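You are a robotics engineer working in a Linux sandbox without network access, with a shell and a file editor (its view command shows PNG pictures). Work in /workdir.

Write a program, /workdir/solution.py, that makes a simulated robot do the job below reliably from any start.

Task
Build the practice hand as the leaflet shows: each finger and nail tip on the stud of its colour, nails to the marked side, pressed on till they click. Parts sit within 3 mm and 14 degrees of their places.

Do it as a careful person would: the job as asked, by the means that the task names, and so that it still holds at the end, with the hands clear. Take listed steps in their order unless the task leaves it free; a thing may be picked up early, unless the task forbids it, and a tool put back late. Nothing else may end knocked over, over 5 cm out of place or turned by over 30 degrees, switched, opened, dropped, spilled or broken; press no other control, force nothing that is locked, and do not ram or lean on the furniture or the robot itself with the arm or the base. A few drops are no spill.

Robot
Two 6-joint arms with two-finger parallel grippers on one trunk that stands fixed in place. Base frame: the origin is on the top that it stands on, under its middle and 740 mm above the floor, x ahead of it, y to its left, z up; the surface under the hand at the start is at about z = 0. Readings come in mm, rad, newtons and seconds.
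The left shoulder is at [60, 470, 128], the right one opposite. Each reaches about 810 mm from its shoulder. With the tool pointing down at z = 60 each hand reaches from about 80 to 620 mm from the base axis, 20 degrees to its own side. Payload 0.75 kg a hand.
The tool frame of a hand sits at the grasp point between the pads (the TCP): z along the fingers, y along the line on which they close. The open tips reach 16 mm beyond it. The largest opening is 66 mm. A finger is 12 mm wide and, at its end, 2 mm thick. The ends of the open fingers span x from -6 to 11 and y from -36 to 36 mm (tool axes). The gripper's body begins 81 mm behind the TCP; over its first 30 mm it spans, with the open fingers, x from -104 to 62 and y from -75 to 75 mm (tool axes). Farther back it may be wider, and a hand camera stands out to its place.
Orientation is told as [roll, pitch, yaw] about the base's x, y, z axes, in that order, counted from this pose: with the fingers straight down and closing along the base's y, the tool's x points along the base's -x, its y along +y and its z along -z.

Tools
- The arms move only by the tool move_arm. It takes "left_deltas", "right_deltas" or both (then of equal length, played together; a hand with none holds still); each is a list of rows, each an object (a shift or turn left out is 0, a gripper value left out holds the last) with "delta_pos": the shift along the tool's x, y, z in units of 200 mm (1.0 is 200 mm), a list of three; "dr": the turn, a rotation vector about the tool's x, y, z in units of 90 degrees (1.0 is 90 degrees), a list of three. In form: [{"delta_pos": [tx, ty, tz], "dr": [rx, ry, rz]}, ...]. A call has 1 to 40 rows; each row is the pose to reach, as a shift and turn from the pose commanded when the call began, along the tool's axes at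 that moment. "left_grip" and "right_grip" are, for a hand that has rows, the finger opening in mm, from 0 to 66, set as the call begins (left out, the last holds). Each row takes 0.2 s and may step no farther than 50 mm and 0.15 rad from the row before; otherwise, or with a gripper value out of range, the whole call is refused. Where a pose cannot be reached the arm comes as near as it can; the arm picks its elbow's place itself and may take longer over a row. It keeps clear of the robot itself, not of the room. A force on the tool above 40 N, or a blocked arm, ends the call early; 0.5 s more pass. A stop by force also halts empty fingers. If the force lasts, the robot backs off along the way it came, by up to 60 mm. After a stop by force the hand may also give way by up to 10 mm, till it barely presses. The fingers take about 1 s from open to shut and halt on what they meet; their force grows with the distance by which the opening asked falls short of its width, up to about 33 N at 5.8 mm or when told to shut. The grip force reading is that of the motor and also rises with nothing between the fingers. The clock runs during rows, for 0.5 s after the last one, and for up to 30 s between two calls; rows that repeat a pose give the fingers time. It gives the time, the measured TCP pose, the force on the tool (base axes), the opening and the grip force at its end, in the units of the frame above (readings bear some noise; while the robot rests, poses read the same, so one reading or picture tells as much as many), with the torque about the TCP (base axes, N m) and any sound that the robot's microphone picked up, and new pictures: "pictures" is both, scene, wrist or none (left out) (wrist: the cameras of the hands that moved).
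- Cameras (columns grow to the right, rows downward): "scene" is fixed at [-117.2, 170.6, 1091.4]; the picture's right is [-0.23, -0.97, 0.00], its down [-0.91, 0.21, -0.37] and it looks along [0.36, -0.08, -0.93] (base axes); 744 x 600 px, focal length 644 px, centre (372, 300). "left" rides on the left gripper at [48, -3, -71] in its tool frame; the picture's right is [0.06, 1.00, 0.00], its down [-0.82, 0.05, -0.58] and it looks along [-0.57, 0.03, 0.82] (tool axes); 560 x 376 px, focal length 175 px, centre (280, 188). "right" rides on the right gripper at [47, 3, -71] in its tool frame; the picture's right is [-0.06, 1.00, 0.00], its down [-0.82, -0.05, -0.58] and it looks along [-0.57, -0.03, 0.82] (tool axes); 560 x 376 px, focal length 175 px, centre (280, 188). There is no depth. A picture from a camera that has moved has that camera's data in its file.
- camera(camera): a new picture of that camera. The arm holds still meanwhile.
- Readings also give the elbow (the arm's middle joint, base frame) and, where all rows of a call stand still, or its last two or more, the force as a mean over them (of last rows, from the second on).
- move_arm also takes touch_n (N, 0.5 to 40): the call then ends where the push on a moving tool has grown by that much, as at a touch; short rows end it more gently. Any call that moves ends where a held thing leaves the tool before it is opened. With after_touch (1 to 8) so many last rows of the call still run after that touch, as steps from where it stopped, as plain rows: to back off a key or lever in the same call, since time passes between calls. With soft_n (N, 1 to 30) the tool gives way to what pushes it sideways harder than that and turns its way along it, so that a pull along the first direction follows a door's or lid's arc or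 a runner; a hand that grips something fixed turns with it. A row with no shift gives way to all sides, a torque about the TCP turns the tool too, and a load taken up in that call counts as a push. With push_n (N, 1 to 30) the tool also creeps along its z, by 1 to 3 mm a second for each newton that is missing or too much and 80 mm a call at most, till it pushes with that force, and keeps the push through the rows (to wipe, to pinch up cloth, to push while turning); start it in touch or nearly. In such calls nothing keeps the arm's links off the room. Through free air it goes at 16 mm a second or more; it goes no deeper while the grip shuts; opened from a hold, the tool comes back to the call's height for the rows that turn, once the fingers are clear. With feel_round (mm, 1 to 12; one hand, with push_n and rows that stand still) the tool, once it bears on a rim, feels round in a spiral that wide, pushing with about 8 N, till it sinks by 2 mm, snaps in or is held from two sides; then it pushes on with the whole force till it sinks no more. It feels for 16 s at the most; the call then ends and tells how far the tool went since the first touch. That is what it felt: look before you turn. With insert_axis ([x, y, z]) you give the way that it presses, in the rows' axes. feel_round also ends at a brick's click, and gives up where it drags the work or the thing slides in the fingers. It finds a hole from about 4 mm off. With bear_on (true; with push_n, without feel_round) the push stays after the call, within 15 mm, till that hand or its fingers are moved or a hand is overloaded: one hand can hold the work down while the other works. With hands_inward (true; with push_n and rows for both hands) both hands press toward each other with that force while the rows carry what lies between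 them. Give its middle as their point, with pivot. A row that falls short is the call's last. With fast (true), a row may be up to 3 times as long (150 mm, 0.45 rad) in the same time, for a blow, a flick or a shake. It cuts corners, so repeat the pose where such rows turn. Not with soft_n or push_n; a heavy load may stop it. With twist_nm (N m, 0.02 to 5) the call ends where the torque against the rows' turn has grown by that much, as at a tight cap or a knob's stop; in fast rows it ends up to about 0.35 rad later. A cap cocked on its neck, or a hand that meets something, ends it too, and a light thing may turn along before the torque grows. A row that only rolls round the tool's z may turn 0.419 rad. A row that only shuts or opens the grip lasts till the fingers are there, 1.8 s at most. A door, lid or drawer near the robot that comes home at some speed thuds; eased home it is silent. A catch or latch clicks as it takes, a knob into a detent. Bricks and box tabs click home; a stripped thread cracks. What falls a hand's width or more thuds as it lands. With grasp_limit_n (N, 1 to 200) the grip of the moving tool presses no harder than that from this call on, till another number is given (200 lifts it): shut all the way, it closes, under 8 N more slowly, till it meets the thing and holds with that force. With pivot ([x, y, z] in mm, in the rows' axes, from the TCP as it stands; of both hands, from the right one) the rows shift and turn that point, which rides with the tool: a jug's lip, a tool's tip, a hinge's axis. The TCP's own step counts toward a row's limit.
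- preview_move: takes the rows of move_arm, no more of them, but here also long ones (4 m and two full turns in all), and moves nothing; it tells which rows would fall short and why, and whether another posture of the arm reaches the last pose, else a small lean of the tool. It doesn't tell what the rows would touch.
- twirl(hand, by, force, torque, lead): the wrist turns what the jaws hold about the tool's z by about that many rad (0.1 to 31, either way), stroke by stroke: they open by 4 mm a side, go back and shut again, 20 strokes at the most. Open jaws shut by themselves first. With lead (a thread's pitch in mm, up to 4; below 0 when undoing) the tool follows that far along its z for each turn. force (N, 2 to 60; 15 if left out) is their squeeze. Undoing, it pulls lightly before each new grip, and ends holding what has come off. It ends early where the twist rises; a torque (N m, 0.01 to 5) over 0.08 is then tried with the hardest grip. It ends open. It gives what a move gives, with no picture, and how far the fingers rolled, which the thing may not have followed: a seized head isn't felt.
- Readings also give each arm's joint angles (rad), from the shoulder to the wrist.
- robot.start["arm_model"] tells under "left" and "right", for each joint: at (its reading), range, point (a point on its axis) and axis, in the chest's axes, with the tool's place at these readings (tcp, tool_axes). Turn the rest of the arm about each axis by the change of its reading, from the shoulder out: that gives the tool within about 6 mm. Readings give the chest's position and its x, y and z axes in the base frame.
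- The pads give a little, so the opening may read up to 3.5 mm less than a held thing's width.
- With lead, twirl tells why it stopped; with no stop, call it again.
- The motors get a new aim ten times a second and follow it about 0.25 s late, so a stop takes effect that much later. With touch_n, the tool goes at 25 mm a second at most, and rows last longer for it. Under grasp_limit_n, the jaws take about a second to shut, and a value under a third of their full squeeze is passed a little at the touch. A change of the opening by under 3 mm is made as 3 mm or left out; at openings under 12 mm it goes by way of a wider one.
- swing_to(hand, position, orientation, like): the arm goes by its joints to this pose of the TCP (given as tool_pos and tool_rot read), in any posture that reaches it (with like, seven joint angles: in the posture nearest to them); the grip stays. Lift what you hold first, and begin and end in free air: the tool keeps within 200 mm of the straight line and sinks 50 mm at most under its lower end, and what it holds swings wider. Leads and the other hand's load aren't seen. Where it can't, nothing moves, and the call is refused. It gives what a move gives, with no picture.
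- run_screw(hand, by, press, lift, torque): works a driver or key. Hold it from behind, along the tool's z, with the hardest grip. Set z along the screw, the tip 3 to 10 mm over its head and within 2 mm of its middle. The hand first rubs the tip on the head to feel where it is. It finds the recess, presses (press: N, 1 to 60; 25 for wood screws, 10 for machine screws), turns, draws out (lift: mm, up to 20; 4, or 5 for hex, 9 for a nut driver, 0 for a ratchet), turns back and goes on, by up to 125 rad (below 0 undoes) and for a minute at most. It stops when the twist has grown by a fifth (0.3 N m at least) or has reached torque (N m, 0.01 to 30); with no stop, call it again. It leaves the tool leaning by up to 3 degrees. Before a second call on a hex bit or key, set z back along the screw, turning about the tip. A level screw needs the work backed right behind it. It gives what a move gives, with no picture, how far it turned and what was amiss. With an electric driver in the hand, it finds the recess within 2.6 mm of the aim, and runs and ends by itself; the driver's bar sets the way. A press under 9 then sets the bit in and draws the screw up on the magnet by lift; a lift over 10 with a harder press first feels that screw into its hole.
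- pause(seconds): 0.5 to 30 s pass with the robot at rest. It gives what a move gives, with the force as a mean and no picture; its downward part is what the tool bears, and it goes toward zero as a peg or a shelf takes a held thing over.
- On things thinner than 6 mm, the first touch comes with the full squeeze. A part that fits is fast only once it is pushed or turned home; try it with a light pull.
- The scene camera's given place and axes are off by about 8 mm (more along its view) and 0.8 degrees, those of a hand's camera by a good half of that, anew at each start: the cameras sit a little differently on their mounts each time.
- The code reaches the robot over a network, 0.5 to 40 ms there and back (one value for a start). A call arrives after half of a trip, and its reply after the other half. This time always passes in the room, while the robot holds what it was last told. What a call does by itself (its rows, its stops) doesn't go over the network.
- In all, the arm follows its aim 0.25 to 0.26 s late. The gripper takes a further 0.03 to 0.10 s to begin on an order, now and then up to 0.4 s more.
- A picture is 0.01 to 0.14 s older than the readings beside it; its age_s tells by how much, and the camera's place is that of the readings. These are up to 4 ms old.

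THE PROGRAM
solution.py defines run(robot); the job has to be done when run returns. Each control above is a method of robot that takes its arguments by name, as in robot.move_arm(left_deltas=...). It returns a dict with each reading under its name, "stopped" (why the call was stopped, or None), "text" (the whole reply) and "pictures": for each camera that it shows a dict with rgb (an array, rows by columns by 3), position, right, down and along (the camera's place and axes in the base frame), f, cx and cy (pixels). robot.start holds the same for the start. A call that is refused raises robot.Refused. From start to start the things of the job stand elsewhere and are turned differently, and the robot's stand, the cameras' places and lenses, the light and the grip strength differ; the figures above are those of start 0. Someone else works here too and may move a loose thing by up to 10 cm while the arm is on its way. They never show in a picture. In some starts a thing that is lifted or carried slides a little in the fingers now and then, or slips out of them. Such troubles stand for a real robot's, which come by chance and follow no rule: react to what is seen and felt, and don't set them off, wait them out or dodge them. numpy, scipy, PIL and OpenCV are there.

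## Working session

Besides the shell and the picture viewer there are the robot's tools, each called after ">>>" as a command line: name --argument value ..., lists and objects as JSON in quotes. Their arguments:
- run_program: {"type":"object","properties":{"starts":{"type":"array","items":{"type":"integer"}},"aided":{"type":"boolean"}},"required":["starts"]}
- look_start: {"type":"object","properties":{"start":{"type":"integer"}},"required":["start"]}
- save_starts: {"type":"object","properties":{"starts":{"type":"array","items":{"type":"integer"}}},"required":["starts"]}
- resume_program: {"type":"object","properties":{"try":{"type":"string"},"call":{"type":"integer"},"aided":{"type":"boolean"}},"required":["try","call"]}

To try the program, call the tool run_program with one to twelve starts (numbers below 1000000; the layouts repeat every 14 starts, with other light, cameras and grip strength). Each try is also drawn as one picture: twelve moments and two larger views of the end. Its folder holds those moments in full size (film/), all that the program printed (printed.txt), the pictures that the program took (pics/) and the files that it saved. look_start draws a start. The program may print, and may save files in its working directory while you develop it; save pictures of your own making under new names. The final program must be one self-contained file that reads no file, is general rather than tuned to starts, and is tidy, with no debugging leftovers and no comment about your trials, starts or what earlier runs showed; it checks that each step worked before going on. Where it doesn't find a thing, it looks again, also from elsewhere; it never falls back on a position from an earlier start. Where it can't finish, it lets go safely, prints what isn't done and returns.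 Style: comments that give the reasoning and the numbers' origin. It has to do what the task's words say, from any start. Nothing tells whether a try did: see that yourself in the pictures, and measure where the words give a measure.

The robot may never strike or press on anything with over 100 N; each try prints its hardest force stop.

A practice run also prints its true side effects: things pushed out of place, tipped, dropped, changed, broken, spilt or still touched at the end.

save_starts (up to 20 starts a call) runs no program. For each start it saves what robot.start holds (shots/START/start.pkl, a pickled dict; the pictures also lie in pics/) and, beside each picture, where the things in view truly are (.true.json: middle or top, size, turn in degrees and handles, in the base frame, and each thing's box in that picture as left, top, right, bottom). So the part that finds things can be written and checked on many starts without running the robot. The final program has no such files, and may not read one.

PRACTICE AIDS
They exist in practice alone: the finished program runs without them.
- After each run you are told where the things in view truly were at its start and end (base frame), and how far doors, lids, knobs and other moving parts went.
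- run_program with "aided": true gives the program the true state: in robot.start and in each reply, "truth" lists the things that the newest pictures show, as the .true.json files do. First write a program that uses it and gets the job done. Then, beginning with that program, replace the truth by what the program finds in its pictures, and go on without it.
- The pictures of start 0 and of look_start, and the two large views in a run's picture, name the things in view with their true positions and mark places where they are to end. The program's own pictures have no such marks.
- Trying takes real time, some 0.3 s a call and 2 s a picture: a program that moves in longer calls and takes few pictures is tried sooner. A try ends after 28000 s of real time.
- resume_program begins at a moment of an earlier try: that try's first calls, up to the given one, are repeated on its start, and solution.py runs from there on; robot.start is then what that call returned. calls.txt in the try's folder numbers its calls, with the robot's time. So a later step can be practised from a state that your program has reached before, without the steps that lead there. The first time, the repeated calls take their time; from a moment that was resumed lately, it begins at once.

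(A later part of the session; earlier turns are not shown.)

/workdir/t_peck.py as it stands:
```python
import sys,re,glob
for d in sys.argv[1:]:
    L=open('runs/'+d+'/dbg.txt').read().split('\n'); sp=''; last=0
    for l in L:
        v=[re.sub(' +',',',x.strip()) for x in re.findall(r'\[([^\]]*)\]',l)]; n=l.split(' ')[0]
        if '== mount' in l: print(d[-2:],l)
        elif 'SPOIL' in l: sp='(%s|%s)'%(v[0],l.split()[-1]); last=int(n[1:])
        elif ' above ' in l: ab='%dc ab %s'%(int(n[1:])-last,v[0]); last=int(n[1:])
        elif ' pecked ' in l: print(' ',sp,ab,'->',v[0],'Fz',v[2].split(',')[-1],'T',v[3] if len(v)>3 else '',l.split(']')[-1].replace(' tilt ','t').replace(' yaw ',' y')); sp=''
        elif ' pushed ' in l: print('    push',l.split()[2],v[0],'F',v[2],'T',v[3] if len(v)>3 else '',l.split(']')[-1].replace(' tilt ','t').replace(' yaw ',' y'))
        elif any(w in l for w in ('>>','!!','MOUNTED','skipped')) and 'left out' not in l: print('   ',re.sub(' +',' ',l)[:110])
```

```bash
cd /workdir; cat src/b_view.py; cat src/a_geometry.py
```

```text
# --------------------------------------------------------------------------------------
# Pictures, and the calibration of the arms from them
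# --------------------------------------------------------------------------------------

class Calibration:
    """How one arm truly stands when its motors read given angles.

    The error is described by 17 numbers: a zero offset for each joint, a shift and a tilt
    of the arm's base, and a shift and a turn of the camera on its mount.
    """

    # Likely size of each number: the readings are "2 to 6 degrees and some millimetres"
    # off, mostly in the wrist; a camera sits about 4 mm and 0.5 degrees off its given place.
    SPREAD = np.r_[np.array([0.7, 0.5, 0.5, 3, 3, 3]) * DEG, 2, 2, 1.5, 0.3 * DEG, 0.3 * DEG,
                   3, 3, 3, [0.4 * DEG] * 3]

    def __init__(self, hand, given_mount):
        self.hand, self.given_mount = hand, given_mount
        self.table_chroma = np.zeros(2)
        self.set(np.zeros(17))

    def set(self, scaled):
        self.scaled = np.array(scaled)
        numbers = self.scaled * self.SPREAD
        foot = SHOULDER[self.hand] * [1, 1, 0]
        self.offsets = numbers[:6]
        self.base = pose(foot + numbers[6:9], turn([*numbers[9:11], 0])) @ pose(-foot)
        self.mount = shifted(self.given_mount @ pose(rotation=turn(numbers[14:])), numbers[11:14])

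    def frames(self, joints):
        return [self.base @ frame for frame in link_frames(self.hand, joints + self.offsets)]

    def tool(self, joints):
        return self.base @ link_frames(self.hand, joints + self.offsets)[3]

    def joints(self, tool):
        return wrap(solve_joints(self.hand, inverse(self.base) @ tool) - self.offsets)


def log_chroma(rgb, blur):
    """log(R/G) and log(B/G), which shade and exposure leave nearly alone, and brightness."""
    smooth = cv2.GaussianBlur(rgb.astype(np.float32), (0, 0), blur) + 3
    return np.log(smooth[..., ::2] / smooth[..., 1:2]), smooth.max(2)


def sample(image, pixels):
    """An image's values at (n, 2) or (n, m, 2) pixel positions; (0, 0) is its corner.
    Masks are kept as bytes to save memory, and come out from 0 to 1."""
    grid = np.asarray(pixels, np.float32).reshape(len(pixels), -1, 2) - 0.5
    values = cv2.remap(image, grid[..., 0], grid[..., 1], cv2.INTER_LINEAR,
                       borderMode=cv2.BORDER_REPLICATE)
    values = values / np.float32(255) if image.dtype == np.uint8 else values
    return values.reshape(np.shape(pixels)[:-1] + image.shape[2:])


class View:
    """One picture of a hand camera, with the arm's joints and opening at that moment."""

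    def __init__(self, calibration, reply):
        picture = reply["pictures"][calibration.hand]
        self.calibration, self.rgb = calibration, picture["rgb"]
        self.focal, self.centre = picture["f"], np.array([picture["cx"], picture["cy"]])
        self.size = np.array(self.rgb.shape[1::-1])
        self.opening = reply[calibration.hand + "_grip_width"]
        self.joints = solve_joints(calibration.hand,
                                   read_camera(picture) @ inverse(calibration.given_mount))
        self.raw_chroma, self.brightness = log_chroma(self.rgb, 0.6)
        self.update()

    @property
    def chroma(self):
        """Counted from the table's colour, which takes out the camera's colour cast."""
        return self.raw_chroma - self.calibration.table_chroma.astype(np.float32)

    def update(self):
        """Takes over the calibration as it now stands."""
        self.tool = self.calibration.tool(self.joints)
        self.camera = self.tool @ self.calibration.mount
        self.eye = self.camera[:3, 3]
        self.masks = {}
        return self

    def project(self, points, camera=None):
        camera = self.camera if camera is None else camera
        local = (points - camera[:3, 3]) @ camera[:3, :3]
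        return self.centre + self.focal * local[..., :2] / np.maximum(local[..., 2:], 3.0)

    def local_rays(self, pixels):
        flat = (np.asarray(pixels, float) - self.centre) / self.focal
        rays = np.concatenate([flat, np.ones_like(flat[..., :1])], -1)
        return rays / np.linalg.norm(rays, axis=-1, keepdims=True)

    def rays(self, pixels):
        return self.local_rays(pixels) @ self.camera[:3, :3].T

    def on_plane(self, pixels, height):
        """Where the rays through these pixels meet the level plane at that height."""
        rays = self.rays(pixels)
        return self.eye + rays * (height - self.eye[2]) / np.minimum(rays[..., 2:], -0.02)


# The boards, measured in the hand cameras' pictures; their frame is on the table.
BOARD_HALF, BOARD_TOP = np.array([120.0, 85.0]), 20.0
BOARD_HOLES = np.array([[-45, -40], [40, -40], [0, 40], [80, 40], [-80, 40]], float)
WOOD = np.array([0.26, -0.19], np.float32)  # chroma, counted from the table's
# The corners of the wide open fingers' ends in the tool's frame, as the cameras see them.
TIP_CORNERS = np.array([[x, y, 16.2] for y in (-33, 33) for x in (8.6, -1.6)])


def table_chroma(views):
    """The table's colour: of the two commonest ones below the hand, the less red one."""
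    grid = np.mgrid[2:150:3, 2:558:3][::-1].reshape(2, -1).T
    values = []
    for view in views:
        x, y, _ = view.on_plane(grid, 0.0).T
        inside = grid[(x > -40) & (x < 330) & (abs(y) < 380)]
        values.append(view.raw_chroma[inside[:, 1], inside[:, 0]][
            view.brightness[inside[:, 1], inside[:, 0]] > 70])
    values = np.concatenate(values)
    # Table and wood are told apart as the pair of colours that lies WOOD apart.
    counts, edges, _ = np.histogram2d(*values.T, bins=120, range=[[-0.6, 0.6]] * 2)
    counts = cv2.GaussianBlur(counts, (0, 0), 2.5)
    paired = counts * np.roll(counts, -np.round(WOOD * 100).astype(int), (0, 1))
    peak = edges[list(np.unravel_index(paired.argmax(), paired.shape))]
    return np.median(values[np.linalg.norm(values - peak, axis=1) < 0.07], 0)


def tip_corners(views):
    """Pixels of TIP_CORNERS. The fingers are what stays dark in all the pictures."""
    bright = np.percentile([view.brightness for view in views], 85, axis=0).astype(np.float32)
    box = np.ones((9, 9), np.uint8)
    low, high = cv2.erode(bright, box), cv2.dilate(bright, box)
    dark = np.where(high - low > 45, (high + low) / 2, 100) - bright
    dark = (cv2.resize(dark, None, fx=4, fy=4, interpolation=cv2.INTER_CUBIC) > 0)
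    dark = cv2.morphologyEx(dark.astype(np.uint8), cv2.MORPH_OPEN, box)
    outlines = cv2.findContours(dark, cv2.RETR_EXTERNAL, cv2.CHAIN_APPROX_NONE)[0]
    points = (np.concatenate([o[:, 0] for o in outlines if len(o) > 1000]) + 0.5) / 4
    expected = views[0].project(TIP_CORNERS, views[0].calibration.given_mount)
    corners = []
    for upper, inward in zip(expected[::2], (1, -1)):
        near = points[np.linalg.norm(points - upper, axis=1) < 28]
        offsets = points - near[np.argmax(near @ [0.4 * inward, -1])]
        across, down = -inward * offsets[:, 0], offsets[:, 1]
        # From the upper corner, one long edge runs outward; the finger's end runs some
        # 15 px down to the lower corner, where the other long edge begins.
        lines = []
        for edge in ((across > 5) & (across < 50) & (abs(down - 0.37 * across) < 9),
                     (down > 2.5) & (down < 11) & (across < 1.5) & (across > -8),
                     (down > 22) & (down < 75) & (abs(across + 9 - 0.38 * down) < 9)):
            fit = cv2.fitLine(points[edge].astype(np.float32), cv2.DIST_HUBER, 0.3, 0.01, 0.01)
            dx, dy, x, y = fit.ravel()
            lines.append([dy, -dx, dy * x - dx * y])
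        corners += [np.linalg.solve(pair[:, :2], pair[:, 2])
                    for pair in (np.array(lines[:2]), np.array(lines[1:]))]
    return np.array(corners)


def board_edges(view):
    """Pixels where a board borders on the table, as {hand: pixels} by the board's side."""
    chroma = view.chroma
    woodiness = cv2.GaussianBlur(chroma @ (WOOD / (WOOD @ WOOD)), (0, 0), 0.5)
    wood = (woodiness > 0.5) & (chroma[..., 1] < -0.08) & (view.brightness > 35)
    wood = cv2.morphologyEx(wood.astype(np.uint8), cv2.MORPH_OPEN, np.ones((3, 3), np.uint8))
    green, found = view.rgb[..., 1].astype(np.float32), {}
    for outline in cv2.findContours(wood, cv2.RETR_EXTERNAL, cv2.CHAIN_APPROX_NONE)[0]:
        points = outline[:, 0] + 0.5
        if cv2.contourArea(outline) < 600:
            continue
        # The floor and the furniture are wooden too, but lie farther off and spread wider.
        flat = view.on_plane(points, BOARD_TOP)
        x, y, _ = middle = np.median(flat, 0)
        if not (-60 < x < 400 and 60 < abs(y) < 450
                and np.percentile(np.linalg.norm(flat - middle, axis=1), 85) < 240):
            continue
        along = np.roll(points, -4, 0) - np.roll(points, 4, 0)
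        outward = along[:, ::-1] * [-1, 1] / (np.linalg.norm(along, axis=1)[:, None] + 1e-6)
        steps = np.arange(-3, 4.1, 0.5)
        lines = points[:, None] + steps[:, None] * outward[:, None]
        profile = sample(woodiness, lines)
        inner, outer = profile[:, :2].mean(1), profile[:, -2:].mean(1)
        share = (profile - outer[:, None]) / np.maximum(inner - outer, 0.1)[:, None]
        edge = points + (steps[0] + 0.5 * (share.clip(0, 1).sum(1) - 0.5))[:, None] * outward
        good = ((np.linalg.norm(sample(chroma, lines[:, 0]) - WOOD, axis=1) < 0.16)
                & (np.linalg.norm(sample(chroma, lines[:, -1]), axis=1) < 0.09)
                & (sample(green, lines[:, -1]) > 0.75 * sample(green, lines[:, 0]))
                & (abs(edge - view.size / 2) < view.size / 2 - 6).all(1))
        hand = "left" if y > 0 else "right"
        if good.sum() > max(40, 3 * len(found.get(hand, ()))):
            found[hand] = edge[good][::3]
    return found


def outline_distance(rays, camera, board):
    """Angle by which rays (in the camera's frame) pass outside a board's outline."""
    local = inverse(board) @ camera
    eye, rays = local[:3, 3], rays @ local[:3, :3].T
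    normals = []
    for axis, sign in itertools.product((0, 1), (1, -1)):
        beyond = sign * eye[axis] - BOARD_HALF[axis]
        # A side that faces the camera shows its lower edge, one that faces away its upper.
        normal = np.array([0.0, 0.0, -beyond])
        normal[axis] = sign * (eye[2] - (0.0 if beyond > 0 else BOARD_TOP))
        normals.append(unit(normal))
    return (rays @ np.array(normals).T).max(1)


def outlines_in(views):
    """(view, the board's side, pixels) for each board that shows in each view."""
    return [(view, side, pixels) for view in views for side, pixels in board_edges(view).items()]


def fit_outlines(outlines, boards, tolerance, tips=None, firmness=0.3):
    """One robust fit of the boards' poses; tolerance is in pixels. The calibrations in
    tips, {calibration: tip_corners}, are fitted too. Firmness holds the boards to their
    given poses in what the pictures leave open. Returns the boards and the cost."""
    tips = tips or {}
    outlines = [(view, side, view.local_rays(pixels)) for view, side, pixels in outlines if side in boards]
    if not outlines:
        return boards, np.inf
    joints, lens, split = np.array([view.joints for view, _, _ in outlines]), outlines[0][0], 17 * len(tips)

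    def moved(numbers):
        shifts = numbers[split:].reshape(-1, 3) * [10, 10, 0.1]
        return {side: board @ flat_pose(*shift) for (side, board), shift in zip(boards.items(), shifts)}

    def residuals(numbers):
        rest, cameras, frames = [numbers[:split], firmness * numbers[split:]], {}, moved(numbers)
        for i, (calibration, corners) in enumerate(tips.items()):
            calibration.set(numbers[17 * i:17 * i + 17])
            cameras[calibration] = calibration.tool(joints) @ calibration.mount
            rest.append(2 * (lens.project(TIP_CORNERS, calibration.mount) - corners).ravel())
        miss = lens.focal / tolerance * np.concatenate([
            outline_distance(rays, cameras[view.calibration][i] if tips else view.camera, frames[side])
            for i, (view, side, rays) in enumerate(outlines)])
        # Cauchy's loss; neighbouring pixels err together, hence the low weight.
        return np.concatenate([0.7 * np.sign(miss) * np.sqrt(np.log1p(miss ** 2))] + rest)

    start = np.concatenate([calibration.scaled for calibration in tips] + [np.zeros(3 * len(boards))])
    result = least_squares(residuals, start, max_nfev=25, ftol=1e-4)
    residuals(result.x)
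    return moved(result.x), result.cost


def calibrate(calibrations, views):
    """Fits the arms' errors and the boards' places to the boards' outlines in all views.

    Returns {hand: the board's pose}, or nothing if a board was not found.
    """
    tips, boards = {}, {}
    for hand, calibration in calibrations.items():
        own = [view for view in views if view.calibration is calibration]
        calibration.table_chroma, tip = table_chroma(own), {calibration: tip_corners(own)}
        outlines = [outline for outline in outlines_in(view.update() for view in own) if outline[1] == hand]
        if len(outlines) < 3:
            return {}
        x, y, _ = np.concatenate([view.on_plane(pixels, BOARD_TOP) for view, _, pixels in outlines]).mean(0)
        trials = []
        for yaw in (0.0, np.pi / 3, -np.pi / 3):
            calibration.set(np.zeros(17))
            board = {hand: flat_pose(x, y, yaw)}
            for tolerance in (15, 4):
                board, cost = fit_outlines(outlines, board, tolerance, tip)
            trials.append((cost, board, calibration.scaled))
        _, board, scaled = min(trials, key=lambda trial: trial[0])
        calibration.set(scaled)
        boards.update(fit_outlines(outlines, board, 1.0, tip)[0])
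        tips.update(tip)
    outlines = outlines_in(view.update() for view in views)
    for tolerance in (3.0, 0.6):
        boards, _ = fit_outlines(outlines, boards, tolerance, tips)
    for view in views:
        view.update()
    return boards


"""Builds the practice hand: five fingers onto the stand, then a nail tip onto each finger.

Units are mm, rad and N; a pose is a 4x4 matrix in the base frame.
"""
import collections
import copy
import itertools

import cv2
import numpy as np
from scipy.optimize import least_squares
from scipy.spatial.transform import Rotation

# --------------------------------------------------------------------------------------
# Poses and the arm's kinematics
# --------------------------------------------------------------------------------------

X, Y, UP = np.eye(3)
DEG = np.pi / 180
SIDE = {"left": 1, "right": -1}
POINTING_DOWN = np.diag([-1.0, 1.0, -1.0])  # the tool's axes at orientation [0, 0, 0]

# Link lengths as robot.start["arm_model"] gives them. Here the joints
# of both arms are counted the same way round, and the elbow from its right angle.
SHOULDER = {hand: np.array([60.0, 470.0 * side, 128.0]) for hand, side in SIDE.items()}
UPPER_ARM, FOREARM, HAND_LENGTH = np.array([60.0, 0.0, 300.0]), 300.0, 200.0


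def unit(v):
    return v / max(np.linalg.norm(v), 1e-9)


def wrap(angle):
    return (angle + np.pi) % (2 * np.pi) - np.pi


def heading(angle):
    return np.array([np.cos(angle), np.sin(angle), 0.0])


def bearing(v):
    return np.arctan2(v[1], v[0])


def turn(vector):
    """Rotation matrix of a rotation vector."""
    return cv2.Rodrigues(np.asarray(vector, float))[0]


def turn_vector(matrix):
    return Rotation.from_matrix(matrix[:3, :3]).as_rotvec()


def pose(position=(0, 0, 0), rotation=np.eye(3)):
    matrix = np.eye(4)
    matrix[:3, :3], matrix[:3, 3] = rotation, position
    return matrix


def inverse(matrix):
    return pose(-matrix[:3, :3].T @ matrix[:3, 3], matrix[:3, :3].T)


def place(matrix, points):
    """Points given in the frame of a pose (or of a stack of poses), in the outer frame."""
    points = np.asarray(points, float)
    origin = matrix[..., :3, 3]
    return points @ np.swapaxes(matrix[..., :3, :3], -1, -2) + (
        origin[..., None, :] if points.ndim > 1 else origin)


def shifted(matrix, shift):
    moved = np.array(matrix)
    moved[..., :3, 3] += shift
    return moved


def flat_pose(x, y, yaw, z=0.0):
    return pose((x, y, z), turn(yaw * UP))


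def blend(start, end, share):
    """The pose that lies a share of the way along the straight line between two poses."""
    spin = turn_vector(end[:3, :3] @ start[:3, :3].T)
    return pose(start[:3, 3] + share * (end - start)[:3, 3], turn(share * spin) @ start[:3, :3])


def about_axis(axis, angles, offset):
    i, j = (axis + 1) % 3, (axis + 2) % 3
    frames = np.zeros(np.shape(angles) + (4, 4))
    frames[..., axis, axis] = frames[..., 3, 3] = 1
    frames[..., i, i] = frames[..., j, j] = np.cos(angles)
    frames[..., j, i], frames[..., i, j] = np.sin(angles), -np.sin(angles)
    frames[..., :3, 3] = offset
    return frames


FLANGE_TO_TOOL = pose((HAND_LENGTH, 0, 0), [[0, 0, 1], [0, 1, 0], [-1, 0, 0]])


def link_frames(hand, joints):
    """Frames of the upper arm, the forearm, the wrist and the tool, for (..., 6) joints."""
    q = np.moveaxis(np.asarray(joints, float), -1, 0)
    upper = about_axis(2, q[0], SHOULDER[hand]) @ about_axis(1, q[1], 0)
    fore = upper @ about_axis(1, q[2], UPPER_ARM) @ about_axis(0, q[3], 0)
    wrist = fore @ about_axis(1, q[4], FOREARM * X)
    return upper, fore, wrist, wrist @ about_axis(0, q[5], 0) @ FLANGE_TO_TOOL


def solve_joints(hand, tool):
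    """Joints (elbow up, wrist bent down) for (..., 4, 4) tool poses; NaN out of reach."""
    wrist = tool[..., :3, 3] - HAND_LENGTH * tool[..., :3, 2] - SHOULDER[hand]
    swing = np.arctan2(wrist[..., 1], wrist[..., 0])
    out, high = np.hypot(wrist[..., 0], wrist[..., 1]), wrist[..., 2]
    span, upper = np.hypot(out, high), np.linalg.norm(UPPER_ARM)
    cosine = (upper ** 2 + span ** 2 - FOREARM ** 2) / (2 * upper * span)
    rise = np.arctan2(high, out) + np.arccos(np.where(abs(cosine) <= 1, cosine, np.nan))
    shoulder = np.arctan2(UPPER_ARM[2], UPPER_ARM[0]) - rise
    pitch = -np.arctan2(high - upper * np.sin(rise), out - upper * np.cos(rise))
    fore = about_axis(2, swing, 0) @ about_axis(1, pitch, 0)
    rest = np.swapaxes(fore, -1, -2) @ tool @ inverse(FLANGE_TO_TOOL)
    return np.stack([swing, shoulder, pitch - shoulder,
                     np.arctan2(rest[..., 1, 0], -rest[..., 2, 0]),
                     np.arccos(np.clip(rest[..., 0, 0], -1, 1)),
                     np.arctan2(rest[..., 0, 1], rest[..., 0, 2])], -1)


def read_tool(reply, hand):
    """The tool's pose as the motors tell it."""
    spin = Rotation.from_euler("xyz", reply[hand + "_tool_rot"]).as_matrix()
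    return pose(reply[hand + "_tool_pos"], spin @ POINTING_DOWN)


def read_camera(picture):
    """A hand camera's pose (x right, y down, z along the view) as the motors tell it."""
    axes = np.stack([picture["right"], picture["down"], picture["along"]], 1)
    return pose(picture["position"], Rotation.from_matrix(axes).as_matrix())
```

```bash
cd /workdir; python3 t_peck.py 020_start28 020_start34 | head -120; grep -n "== mount" -A14 runs/020_start36/dbg.txt | head -70
```

```text
28 #68 == mount Fr
  (-0.,0.|0) 9c ab -0.1,-0.1,13.4 -> -1.2,-0.2,2. Fz 10.8 T 1.7,-0.,1. t2 y-2
  (0.,0.|0) 3c ab 0.1,-0.5,13.1 -> -0.7,0.4,2.4 Fz 9.5 T 1.7,-0.,1. t2 y-2
  (0.,1.5|0) 7c ab 0.3,-0.1,12.9 -> -0.8,-1.2,2.4 Fz 5.3 T 1.7,-0.,1. t1 y-2
  (0.,0.|6) 2c ab 0.4,0.5,12.7 -> -0.5,0.4,2.7 Fz 5.5 T 1.7,-0.,1. t2 y4
  (2.4,-0.7|0) 7c ab -0.9,0.,13.1 -> -0.6,0.,10.9 Fz 14.5 T 4.7,-0.3,10. t2 y-2
  (0.,0.|-10) 2c ab -0.4,0.2,13.7 -> -0.2,-0.1,9.7 Fz 8. T 2.7,-0.1,8. t2 y-11
  (0.,-0.|0) 3c ab -0.,-0.1,13.5 -> -1.,0.4,2.5 Fz 10.3 T 1.7,-0.,1. t2 y-2
  (1.2,-3.3|0) 7c ab 0.3,-1.1,11.3 -> -1.4,-1.6,11.2 Fz 10.4 T 3.,-6.2,10. t2 y-2
  (0.,0.|14) 6c ab -0.4,0.4,13.1 -> -0.9,1.2,2.4 Fz 9.1 T 1.7,-0.,1. t1 y9
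  (0.,0.|0) 2c ab 0.,0.1,12.8 -> -0.9,0.4,2.5 Fz 7.4 T 1.6,-1.,1. t1 y-2
28 #132 == mount Fr
   14c ab -0.2,-0.1,12.9 -> -0.8,-0.1,2.3 Fz 8.2 T 1.7,-0.,1. t2 y-2
    push 8 -0.8,-0.,2.1 F -0.9,0.4,9. T 1.7,-0.,1. t2 y-2
    push 11 -0.8,-0.,1.9 F 0.,0.3,13. T 1.7,-0.,1. t2 y-2
    #148 >> left heard: snap
    push 14 -1.,0.,1.2 F -0.9,-1.,14.6 T 1.7,-0.,0. t1 y-2
    #151 MOUNTED Fr TRUE [ 1.7 -0. 0. ] tilt 0 yaw -2 real t=365
28 #165 == mount Fy
  (0.,-0.|0) 7c ab 0.1,-0.2,12.4 -> -1.1,0.,4.5 Fz 1. T 1.1,-0.2,4. t0 y-4
  (0.,0.|0) 5c ab 0.3,-0.3,12.5 -> -1.,-0.1,1.6 Fz 9.5 T 1.1,-0.2,1. t0 y-4
  (0.4,1.4|0) 5c ab 0.1,0.2,12.1 -> -1.6,-1.3,1.6 Fz 7.1 T 1.1,-0.2,1. t0 y-4
  (0.,0.|6) 4c ab 0.2,0.3,13.3 -> -1.,0.,1.8 Fz 3.7 T 1.1,-0.2,1. t0 y2
  (2.5,0.5|0) 7c ab -0.5,0.3,12.4 -> -3.7,-0.1,1.8 Fz 4.2 T 2.2,0.7,1. t1 y-4
  (0.,0.|10) 7c ab 0.9,1.3,12.7 -> -1.4,0.6,1.4 Fz 9. T 1.1,-0.2,1. t1 y6
  (-0.,-0.|0) 5c ab 0.2,-0.3,12.7 -> -1.1,0.3,1.6 Fz 7.4 T 1.1,-0.2,1. t1 y-2
  (0.,-3.5|0) 6c ab 0.1,-0.8,13.2 -> -0.8,-1.,10.5 Fz 15.2 T 1.7,-4.2,10. t1 y-2
  (0.,-0.|14) 3c ab -0.2,-0.5,12.9 -> -0.9,0.7,8.5 Fz 9.4 T 2.2,0.7,8. t1 y9
  (0.,-0.|0) 2c ab -0.,-0.1,12.1 -> -1.1,0.3,1.4 Fz 5.3 T 1.1,-0.2,1. t1 y-4
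28 #232 == mount Fy
   15c ab -1.2,-0.3,13.1 -> -0.8,-0.2,0.9 Fz 5.5 T 1.1,-0.2,1. t0 y-2
    push 8 -0.8,-0.2,0.6 F 1.7,-5.4,10.7 T 1.1,-0.2,1. t0 y-2
    push 11 -0.8,0.,0.4 F -1.3,-0.9,12.7 T 1.2,0.8,1. t0 y-2
    push 14 -0.8,0.3,0.2 F 1.5,-4.5,16.2 T 1.2,0.8,1. t0 y-2
    #250 >> left heard: snap
    push 17 -1.2,0.3,-1. F 1.8,-4.7,20. T 1.2,0.8,0. t0 y-2
    #253 MOUNTED Fy TRUE [ 1.1 -0.2 0. ] tilt 0 yaw -2 real t=471
28 #270 == mount Fg
  (-0.,-0.|0) 4c ab 0.1,-0.,13.1 -> -0.8,-0.3,7.1 Fz 10.2 T -0.2,0.5,8.5 t1 y2
  (0.,-0.|0) 7c ab -2.3,-1.1,13.7 -> -2.5,-0.8,8.5 Fz 12.6 T -1.3,-0.4,9.5 t1 y2
  (-1.,-1.1|0) 2c ab -0.4,0.1,13.4 -> -1.2,-0.3,7.9 Fz 13.4 T -2.4,-1.3,9.5 t3 y2
  (-0.,-0.|6) 7c ab -1.2,-0.4,14.8 -> -1.1,-0.2,-0. Fz 8.8 T -1.3,-0.4,1.5 t3 y8
  (2.4,0.8|0) 2c ab -0.3,-0.5,13.9 -> -3.,-1.2,0.4 Fz 3.6 T -0.2,0.5,1.5 t3 y2
  (0.,-0.|10) 4c ab 0.2,0.3,12.7 -> -1.,0.2,0.4 Fz 7.6 T -1.2,0.6,1.5 t3 y11
  (0.,0.|0) 3c ab 0.2,-0.5,13. -> -0.2,-0.9,0.2 Fz 6.1 T -1.3,-0.3,1.5 t3 y0
  (3.4,-0.7|0) 3c ab 0.3,-0.1,12.3 -> -3.,0.2,1.8 Fz 3.2 T -0.3,-0.4,2.5 t2 y0
  (-0.,-0.|-14) 7c ab 0.8,-1.,13.3 -> -0.8,-0.2,7. Fz 13.6 T -2.2,0.9,8.5 t3 y-13
  (0.,0.|0) 7c ab 0.1,-1.,12. -> -0.2,-0.6,0.2 Fz 6.5 T -1.3,-0.3,1.5 t4 y0
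28 #331 == mount Fg
   11c ab -0.4,0.3,13.8 -> -0.3,-0.4,0.4 Fz 5.1 T 0.7,-0.5,1.5 t1 y0
    push 8 -0.3,-0.3,-0. F 1.4,-3.9,13. T 0.7,-0.5,1.5 t1 y0
    push 11 0.,-0.3,-0.1 F 0.5,-3.6,11.7 T 1.7,-0.6,0.5 t1 y0
    push 14 -0.2,-0.3,-0.3 F 2.7,-7.6,16.2 T 1.7,-0.6,0.5 t1 y0
    #345 >> left heard: snap
    push 17 -0.1,-0.5,-1.2 F 2.2,-5.,17.6 T 0.7,-0.5,0.5 t1 y0
    #348 MOUNTED Fg TRUE [ 0.7 -0.5 0.5] tilt 0 yaw 0 real t=590
28 #365 == mount Ng
  (0.,0.|0) 8c ab 0.6,0.3,12.9 -> 0.5,0.3,6. Fz 5.8 T -0.2,0.6,8. t4 y0
  (-0.,-0.|0) 7c ab 0.1,0.5,9.7 -> 0.4,0.6,6. Fz 5.1 T -1.2,0.7,8. t5 y0
  (1.1,1.|0) 3c ab 0.5,-0.3,13.4 -> -0.3,-0.3,5.9 Fz 4.6 T -1.2,0.7,8. t5 y0
  (0.,0.|-6) 3c ab 0.8,0.2,12.9 -> 0.5,0.5,6. Fz 4.9 T -1.2,0.7,8. t5 y-6
  (-1.4,2.1|0) 4c ab -0.5,0.6,12.9 -> -0.4,0.3,7.6 Fz 6.7 T -3.1,2.,10. t5 y0
  (0.,-0.|10) 5c ab -0.6,0.1,13.9 -> 0.3,0.8,6.4 Fz 6.4 T -1.2,0.7,8. t6 y11
  (0.,-0.|0) 5c ab 0.,0.3,12. -> 0.2,0.6,5.9 Fz 4.9 T -1.2,0.7,8. t6 y0
  (0.5,3.5|0) 7c ab 0.6,-0.6,14. -> 0.1,-1.2,7.2 Fz 5.8 T -1.,2.7,9. t6 y0
  (0.,0.|14) 2c ab 0.4,0.6,12.4 -> -0.,0.6,6.8 Fz 6.9 T -1.3,-0.3,9. t6 y15
  (-0.,0.|0) 5c ab 0.4,0.4,13.3 -> 0.4,0.7,6.2 Fz 5.5 T -1.2,0.7,8. t6 y0
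28 #430 == mount Ng
   14c ab 0.1,-0.2,13.2 -> 1.2,0.7,4.7 Fz 4.6 T -1.2,0.7,8. t6 y0
   6c ab -0.4,0.5,12.5 -> 1.2,0.9,4.4 Fz 5.5 T -1.2,0.7,8. t6 y0
   7c ab -0.6,0.1,13.3 -> 1.,0.7,5.1 Fz 4.4 T -1.3,-0.3,8. t6 y9
   6c ab 0.8,-0.2,12.7 -> -0.7,-0.1,5.6 Fz 5.1 T -2.3,-0.1,9. t6 y-8
   7c ab 0.1,0.,12.2 -> 0.7,0.6,4.1 Fz 6.9 T -2.2,0.9,8. t8 y0
   5c ab 0.,0.1,13.8 -> -0.2,0.4,4.1 Fz 5.1 T -3.3,-0.,8. t11 y9
   8c ab 1.1,-0.9,12. -> 0.,0.7,4.6 Fz 4.8 T -3.2,1.,8. t11 y-6
   5c ab -0.1,-0.3,13.5 -> -0.4,0.6,5.4 Fz 5.3 T -3.3,-0.,9. t11 y17
   4c ab -0.1,-0.8,12.8 -> -0.1,0.9,4.4 Fz 4.9 T -3.1,2.,8. t11 y-15
    #491 !! The green nail tip: it did not click home.
28 #514 == mount Ng
  (-0.,0.|0) 5c ab -0.1,0.7,12.3 -> 0.3,-0.2,6.3 Fz 5.5 T -1.3,-0.3,8. t4 y4
  (0.,-0.|0) 3c ab 0.4,0.1,12.9 -> 0.1,-0.2,6.3 Fz 5.1 T -1.3,-0.3,8. t5 y4
  (-0.7,1.3|0) 7c ab -0.4,0.4,12.9 -> 0.8,-1.3,6.1 Fz 6.1 T -1.3,-0.3,8. t5 y4
  (-0.,0.|-6) 3c ab -0.3,0.2,13.5 -> 0.2,-0.1,6.5 Fz 5.8 T -1.3,-0.3,8. t5 y0
  (2.5,-0.4|0) 5c ab 0.1,0.,13.4 -> -0.7,0.3,8.3 Fz 6.2 T 0.8,0.5,10. t5 y4
  (-0.,-0.|-10) 3c ab 0.2,-0.3,13.7 -> 0.5,-0.1,6.1 Fz 5.2 T -1.2,0.7,8. t4 y-6
  (0.,0.|0) 7c ab 0.,-0.5,16.8 -> -0.1,-0.2,6.1 Fz 5. T -1.3,-0.3,8. t6 y4
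  (3.2,-1.5|0) 3c ab -0.6,0.2,12.3 -> -0.6,0.5,8.9 Fz 6.4 T 1.7,-0.6,11. t6 y4
  (0.,-0.|14) 5c ab -0.1,-0.3,13.1 -> -0.,-0.1,7.2 Fz 4. T -1.3,-0.3,9. t6 y18
  (-0.,0.|0) 3c ab 0.1,-0.2,12.9 -> 0.,-0.,6. Fz 5.3 T -1.3,-0.3,8. t6 y4
28 #573 == mount Ng
   14c ab -1.3,0.2,11.3 -> -1.6,0.4,7.5 Fz 6. T -3.3,-0.,10. t3 y4
   5c ab 0.5,-0.5,12.9 -> 1.,-0.,5.4 Fz 5.6 T -0.3,-0.4,8. t4 y4
   4c ab -0.5,-0.7,12.9 -> 0.2,-0.,6.1 Fz 5.2 T -1.3,-0.3,8. t6 y11
   7c ab -0.,-0.4,13.4 -> 0.4,0.2,5.6 Fz 4.4 T -1.2,0.7,8. t6 y-4
   3c ab 0.8,0.2,13.4 -> 0.3,-0.1,6.2 Fz 4.9 T -2.3,-0.1,9. t7 y4
   3c ab -0.2,0.5,13.3 -> -0.4,0.,5.8 Fz 4.4 T -2.3,-0.1,8. t9 y11
   5c ab -0.3,-0.,12.6 -> -0.,0.,5.2 Fz 4.8 T -2.2,0.9,8. t8 y-4
   5c ab 0.6,0.3,13.4 -> -0.3,0.1,6.3 Fz 6.4 T -2.3,-0.1,9. t9 y20
   3c ab -0.7,0.5,13. -> -0.4,0.2,5.3 Fz 5.6 T -3.2,1.,8. t10 y-11
    #621 !! The green nail tip: it did not click home.
28 #650 == mount Ng
  (-0.,0.|0) 3c ab -0.7,0.5,13. -> -1.1,0.6,7. Fz 6.4 T -3.3,-0.,10. t3 y0
  (0.,-0.|0) 3c ab 0.4,0.4,13.3 -> 0.9,0.1,6.5 Fz 2.9 T -1.3,-0.3,9. t5 y0
  (1.5,-0.3|0) 4c ab -0.1,0.6,13.4 -> -0.2,0.6,2.2 Fz 11. T -1.3,-0.3,5. t5 y0
  (0.,0.|-6) 2c ab -0.1,0.8,13.1 -> 0.8,0.5,5.1 Fz 4.1 T -2.2,0.9,8. t7 y-4
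  (1.1,2.2|0) 5c ab 0.1,0.1,12.3 -> -0.1,1.1,7.4 Fz 6.8 T -2.,2.8,10. t7 y0
  (0.,0.|-10) 3c ab -0.5,-0.4,12.5 -> 0.,0.6,5.3 Fz 4.5 T -3.2,1.,8. t9 y-9
  (0.,0.|0) 3c ab -0.6,-0.,12.7 -> 0.1,0.4,4.9 Fz 5. T -3.3,-0.,8. t10 y0
  (-3.,1.8|0) 3c ab 0.6,0.5,13.2 -> 0.5,0.4,6.2 Fz 4.9 T -6.,2.3,9. t10 y0
  (0.,0.|14) 6c ab 0.6,-0.2,12.9 -> 0.1,0.1,5.6 Fz 5.4 T -2.4,-1.1,9. t10 y15
  (-0.,-0.|0) 5c ab -0.2,-0.6,13.6 -> 0.,0.4,4.8 Fz 4.8 T -3.3,-0.,8. t10 y0
28 #703 == mount Ng
   15c ab -1.6,0.9,16.3 -> -0.,0.1,4.8 Fz 5.2 T -2.3,-0.1,8. t7 y0
   6c ab -0.8,0.1,12.4 -> -0.3,0.2,4.4 Fz 5.9 T -2.3,-0.1,8. t8 y0
   6c ab 0.3,-0.1,13.7 -> -0.4,0.2,5.2 Fz 3.3 T -2.3,-0.1,8. t8 y9
   8c ab -0.8,-0.,12.8 -> -1.7,0.6,5.2 Fz 2. T -3.2,1.,9. t8 y-6
   7c ab -0.5,0.3,13.6 -> -0.2,0.1,4.7 Fz 4.9 T -2.3,-0.1,8. t9 y0
   8c ab -0.8,1.2,12.9 -> -0.7,0.2,4.9 Fz 4.6 T -2.3,-0.1,8. t9 y9
   8c ab 0.9,-0.9,13.1 -> -0.3,0.3,4.6 Fz 1.1 T -2.2,0.9,8. t9 y-6
   8c ab 1.3,-0.6,11. -> -0.4,0.1,5.1 Fz 6.2 T -2.3,-0.1,9. t9 y17
22:#65 == mount Fr
23-#67 held 0.96 w 18.1 foot [-0.3  0.1  0.1] turn [0.  0.2 0. ]  [-0.2  1.2  1.8] tilt 0 yaw 2
24-#69 held 0.91 w 18.1 foot [-0.3  0.1  0.4] turn [-0.  -0.2 -0. ]  [-0.7  1.4  1.6] tilt 0 yaw 2
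25-#69 stand 0.94 moved [ 0.4 -0.3  0.4] 0.0 [144.8  -2.5   0.2] -99.5 ERR [ 0.3 -1.3  0.2] 0.5
26-#69 seat [ 0. -0. -0.]
27-#69 SPOIL [ 0. -0.] 0
28-#74 above [ 0.2 -0.  13.2] [-0.1 -0.   0. ] F [-1.2  4.4 -1.1] t=175 TRUE [ 1.3 -1.  12. ] tilt 0 yaw -2
29-#75 pecked [2.3 1.1 4.1] [ 0.3 -0.5 -0.2] F [-0.6  0.2 10.5] t=177 TRUE [3.1 0.3 3. ] tilt 9 yaw 0
30-#75 SPOIL [ 0. -0.] 0
31-#77 above [ 0.6  0.3 13.2] [ 0.2 -0.2 -0.2] F [-0.1 -4.4 -0.6] t=178 TRUE [ 5.2  0.6 13. ] tilt 8 yaw 0
32-#78 pecked [-0.7 -0.   4.1] [ 0.2 -0.2 -0.1] F [-0.9  3.1  9.5] t=180 TRUE [4.3 0.4 3. ] tilt 8 yaw 0
33-#78 SPOIL [-1.5 -0.3] 0
34-#85 above [ 0.4 -0.5 14.3] [-0.1 -0.2  0. ] F [ 0.2 -1.2  0.4] t=185 TRUE [ 5.4 -0.4 13. ] tilt 8 yaw 0
35-#86 pecked [ 2.2 -0.5  7.1] [ 0.1 -0.8 -0.1] F [-0.6 -0.5 11.6] t=187 TRUE [ 7.4 -0.1  6. ] tilt 17 yaw 0
36-#86 SPOIL [ 0. -0.] -6
--
58:#117 == mount Fr
59-#119 held 0.93 w 18.1 foot [ 2.1  0.  -0.7] turn [ 0. 10.  0.]  [-0.5  0.5  0.5] tilt -8 yaw 0
60-#121 held 0.96 w 18.1 foot [ 1.   0.  -0.5] turn [0.  4.1 0. ]  [-0.2 -0.4  0.7] tilt -4 yaw 0
61-#121 stand 0.94 moved [-6.7 -3.3  0.7] 0.0 [142.6   4.7   0.9] -99.5 ERR [ 0.2 -2.7  0.9] -1.5
62-#121 seat [-0. -0. -0.]
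63-#127 above [-0.5 -0.5 13.1] [-0.   0.1  0.1] F [-0.2  1.1  0.3] t=230 TRUE [-0.4 -1.3 13. ] tilt 4 yaw -2
64-#128 pecked [2.  1.  1.6] [ 0.4 -0.5  0.2] F [ 0.9 -1.   5.2] t=232 TRUE [1.3 1.  1. ] tilt 3 yaw 0
65-#129 pushed 8 [1.7 0.9 1.2] [ 0.4 -0.5  0.2] F [ 1.8 -5.1  8. ] t=233 TRUE [ 1.4 -0.   1. ] tilt 2 yaw 0
66-#130 pushed 11 [1.1 0.9 1. ] [ 0.3 -0.3  0.2] F [ 1.2 -4.6  9.5] t=235 TRUE [ 0.5 -0.1  1. ] tilt 1 yaw 0
67-#131 pushed 14 [0.8 0.8 1. ] [ 0.2 -0.2  0.2] F [ 1.4 -5.7 14.8] t=236 TRUE [ 0.6 -1.1  1. ] tilt 0 yaw 0
68-#132    >> left heard: snap
69-#132 pushed 17 [-1.2  0.5 -0. ] [-0.1  0.2  0.2] F [ 2.  -5.4 17. ] t=238 TRUE [ 0.5 -0.1  0. ] tilt 1 yaw 0
70-#135 MOUNTED Fr TRUE [1.4 1.  0. ] tilt 0 yaw -2 real t=359
71-#137 overview 0.95 moved [-4.  1. -1.] 1.9 [144.3   8.5  -0.1] -97.6 ERR [-1.7 -2.4 -0.1] -0.7
72-#137 == inspect Fy
--
83:#152 == mount Fy
84-#154 held 0.90 w 15.7 foot [-0.4  0.1  0.3] turn [-0.   0.7 -0. ]  [-0.8  1.5  1.1] tilt 1 yaw 5
85-#156 held 0.90 w 15.7 foot [-0.3  0.1  0.2] turn [-0.   0.1 -0. ]  [-0.5  0.8  1.1] tilt -1 yaw 5
86-#156 stand 0.87 moved [1.7 0.7 0.9] 0.1 [144.8   6.8   0.8] -97.5 ERR [-0.  -1.7  0.8] -0.5
87-#156 seat [-0.1 -0.1 -0. ]
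88-#156 SPOIL [0. 0.] 0
89-#162 above [ 0.3  0.1 14.1] [-0.  -0.2 -0.1] F [ 0.7 -1.5  0. ] t=290 TRUE [ 1.1 -0.3 14. ] tilt 1 yaw -6
90-#163 pecked [0.2 1.2 1.2] [ 0.3 -0.4  0. ] F [0.7 0.5 5.7] t=292 TRUE [1.  0.7 1. ] tilt 1 yaw -6
91-#163 SPOIL [0. 0.] 0
92-#166 above [ 0.4 -0.3 13.1] [-0.1 -0.   0. ] F [-1.6  6.  -1.2] t=294 TRUE [ 1.2 -1.3 13. ] tilt 1 yaw -6
93-#167 pecked [-0.1  1.2  1.2] [ 0.3 -0.3 -0. ] F [ 0.  -0.5  6.9] t=296 TRUE [-0.   0.6  1. ] tilt 1 yaw -6
94-#167 SPOIL [-0.3  1.5] 0
95-#170 above [ 0.7 -0.2 13.8] [ 0.1 -0.1  0. ] F [ 0.1 -2.5  0.6] t=298 TRUE [ 2.   0.8 14. ] tilt 1 yaw -6
96-#171 pecked [-0.  -0.2  1.3] [-0.  -0.2 -0.1] F [-0.4 -1.5  6.7] t=300 TRUE [1.  0.7 1. ] tilt 1 yaw -6
97-#171 SPOIL [ 0. -0.] 6
--
119:#204 == mount Fy
120-#206 held 0.69 w 15.7 foot [ 2.4 -0.1 -1.8] turn [-0.  13.4 -0. ]  [-0.3  2.6  2.1] tilt -10
121-#208 held 0.73 w 15.7 foot [ 1.5  0.  -0.7] turn [-0.  7. -0.]  [-0.6  0.6  1.6] tilt -4 yaw 2
122-#208 stand 0.91 moved [-7.4 -1.4 -0.8] 0.4 [144.4  14.3  -0. ] -97.1 ERR [ 0.6 -3.3 -0. ] -2.2
123-#208 seat [-0.3  0.1 -0. ]
124-#213 above [ 0.3 -0.2 13.4] [-0.1 -0.3  0.2] F [0.4 1.2 0.5] t=342 TRUE [ 1.3 -1.4 12. ] tilt 4 yaw -2
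125-#214 pecked [1.4 0.8 2.8] [ 0.2 -0.7  0.4] F [-0.2 -1.   5.6] t=344 TRUE [ 2.2 -0.3  1. ] tilt 3 yaw -2
126-#215 pushed 8 [1.3 0.8 2.5] [ 0.1 -0.7  0.2] F [ 2.6 -7.6  9.8] t=345 TRUE [ 2.2 -0.3  1. ] tilt 3 yaw -2
127-#216 pushed 11 [1.2 0.8 2.5] [ 0.1 -0.7  0.2] F [ 2.4 -7.6 13.8] t=347 TRUE [ 2.2 -0.3  1. ] tilt 3 yaw -2
128-#217    >> left heard: snap
129-#217 pushed 14 [0.2 0.5 1.5] [-0.  -0.3  0.3] F [ 2.8 -7.6 14. ] t=348 TRUE [ 1.2 -0.4  0. ] tilt 0 yaw -2
130-#220 MOUNTED Fy TRUE [ 0.2 -0.4  0. ] tilt 0 yaw -2 real t=456
131-#222 overview 0.93 moved [-2.8  0.7 -0.1] 2.2 [145.4  17.   -0.1] -94.9 ERR [-2.2 -2.5 -0.1] 0.1
132-#222 == inspect Nr
133-#229 inspect Nr 0.99 [ 103. -258.   37.] tilt 0 ERR [-1.   0.   0.7] tilt 0 yaw 2
--
152:#258 == mount Nr
153-#260 held 0.78 w 17.1 foot [-0.1 -0.2  1.2] turn [0.  1.2 0. ]  [ 1.  -0.6 -0.8] tilt -1 yaw -2
154-#262 held 0.77 w 17.1 foot [-0.4 -0.1  1.2] turn [-0.  -0.4 -0. ]  [ 0.8  0.8 -1.3] tilt -3 yaw -2
155-#262 stand 0.56 moved [3.2 1.9 0.3] 0.2 [147.1  13.6   0.1] -94.7 ERR [ 1.  -0.5  0.1] 0.3
156-#262 seat [ 0.4  0.4 -0. ]
157-#262 SPOIL [ 0. -0.] 0Traceback (most recent call last):
  File "/workdir/t_peck.py", line 9, in <module>
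    elif ' pecked ' in l: print(' ',sp,ab,'->',v[0],'Fz',v[2].split(',')[-1],'T',v[3] if len(v)>3 else '',l.split(']')[-1].replace(' tilt ','t').replace(' yaw ',' y')); sp=''
                          ~~~~~^^^^^^^^^^^^^^^^^^^^^^^^^^^^^^^^^^^^^^^^^^^^^^^^^^^^^^^^^^^^^^^^^^^^^^^^^^^^^^^^^^^^^^^^^^^^^^^^^^^^^^^^^^^^^^^^^^^^^^^^^^^^^^^^^^^^^^^^
BrokenPipeError: [Errno 32] Broken pipe
```

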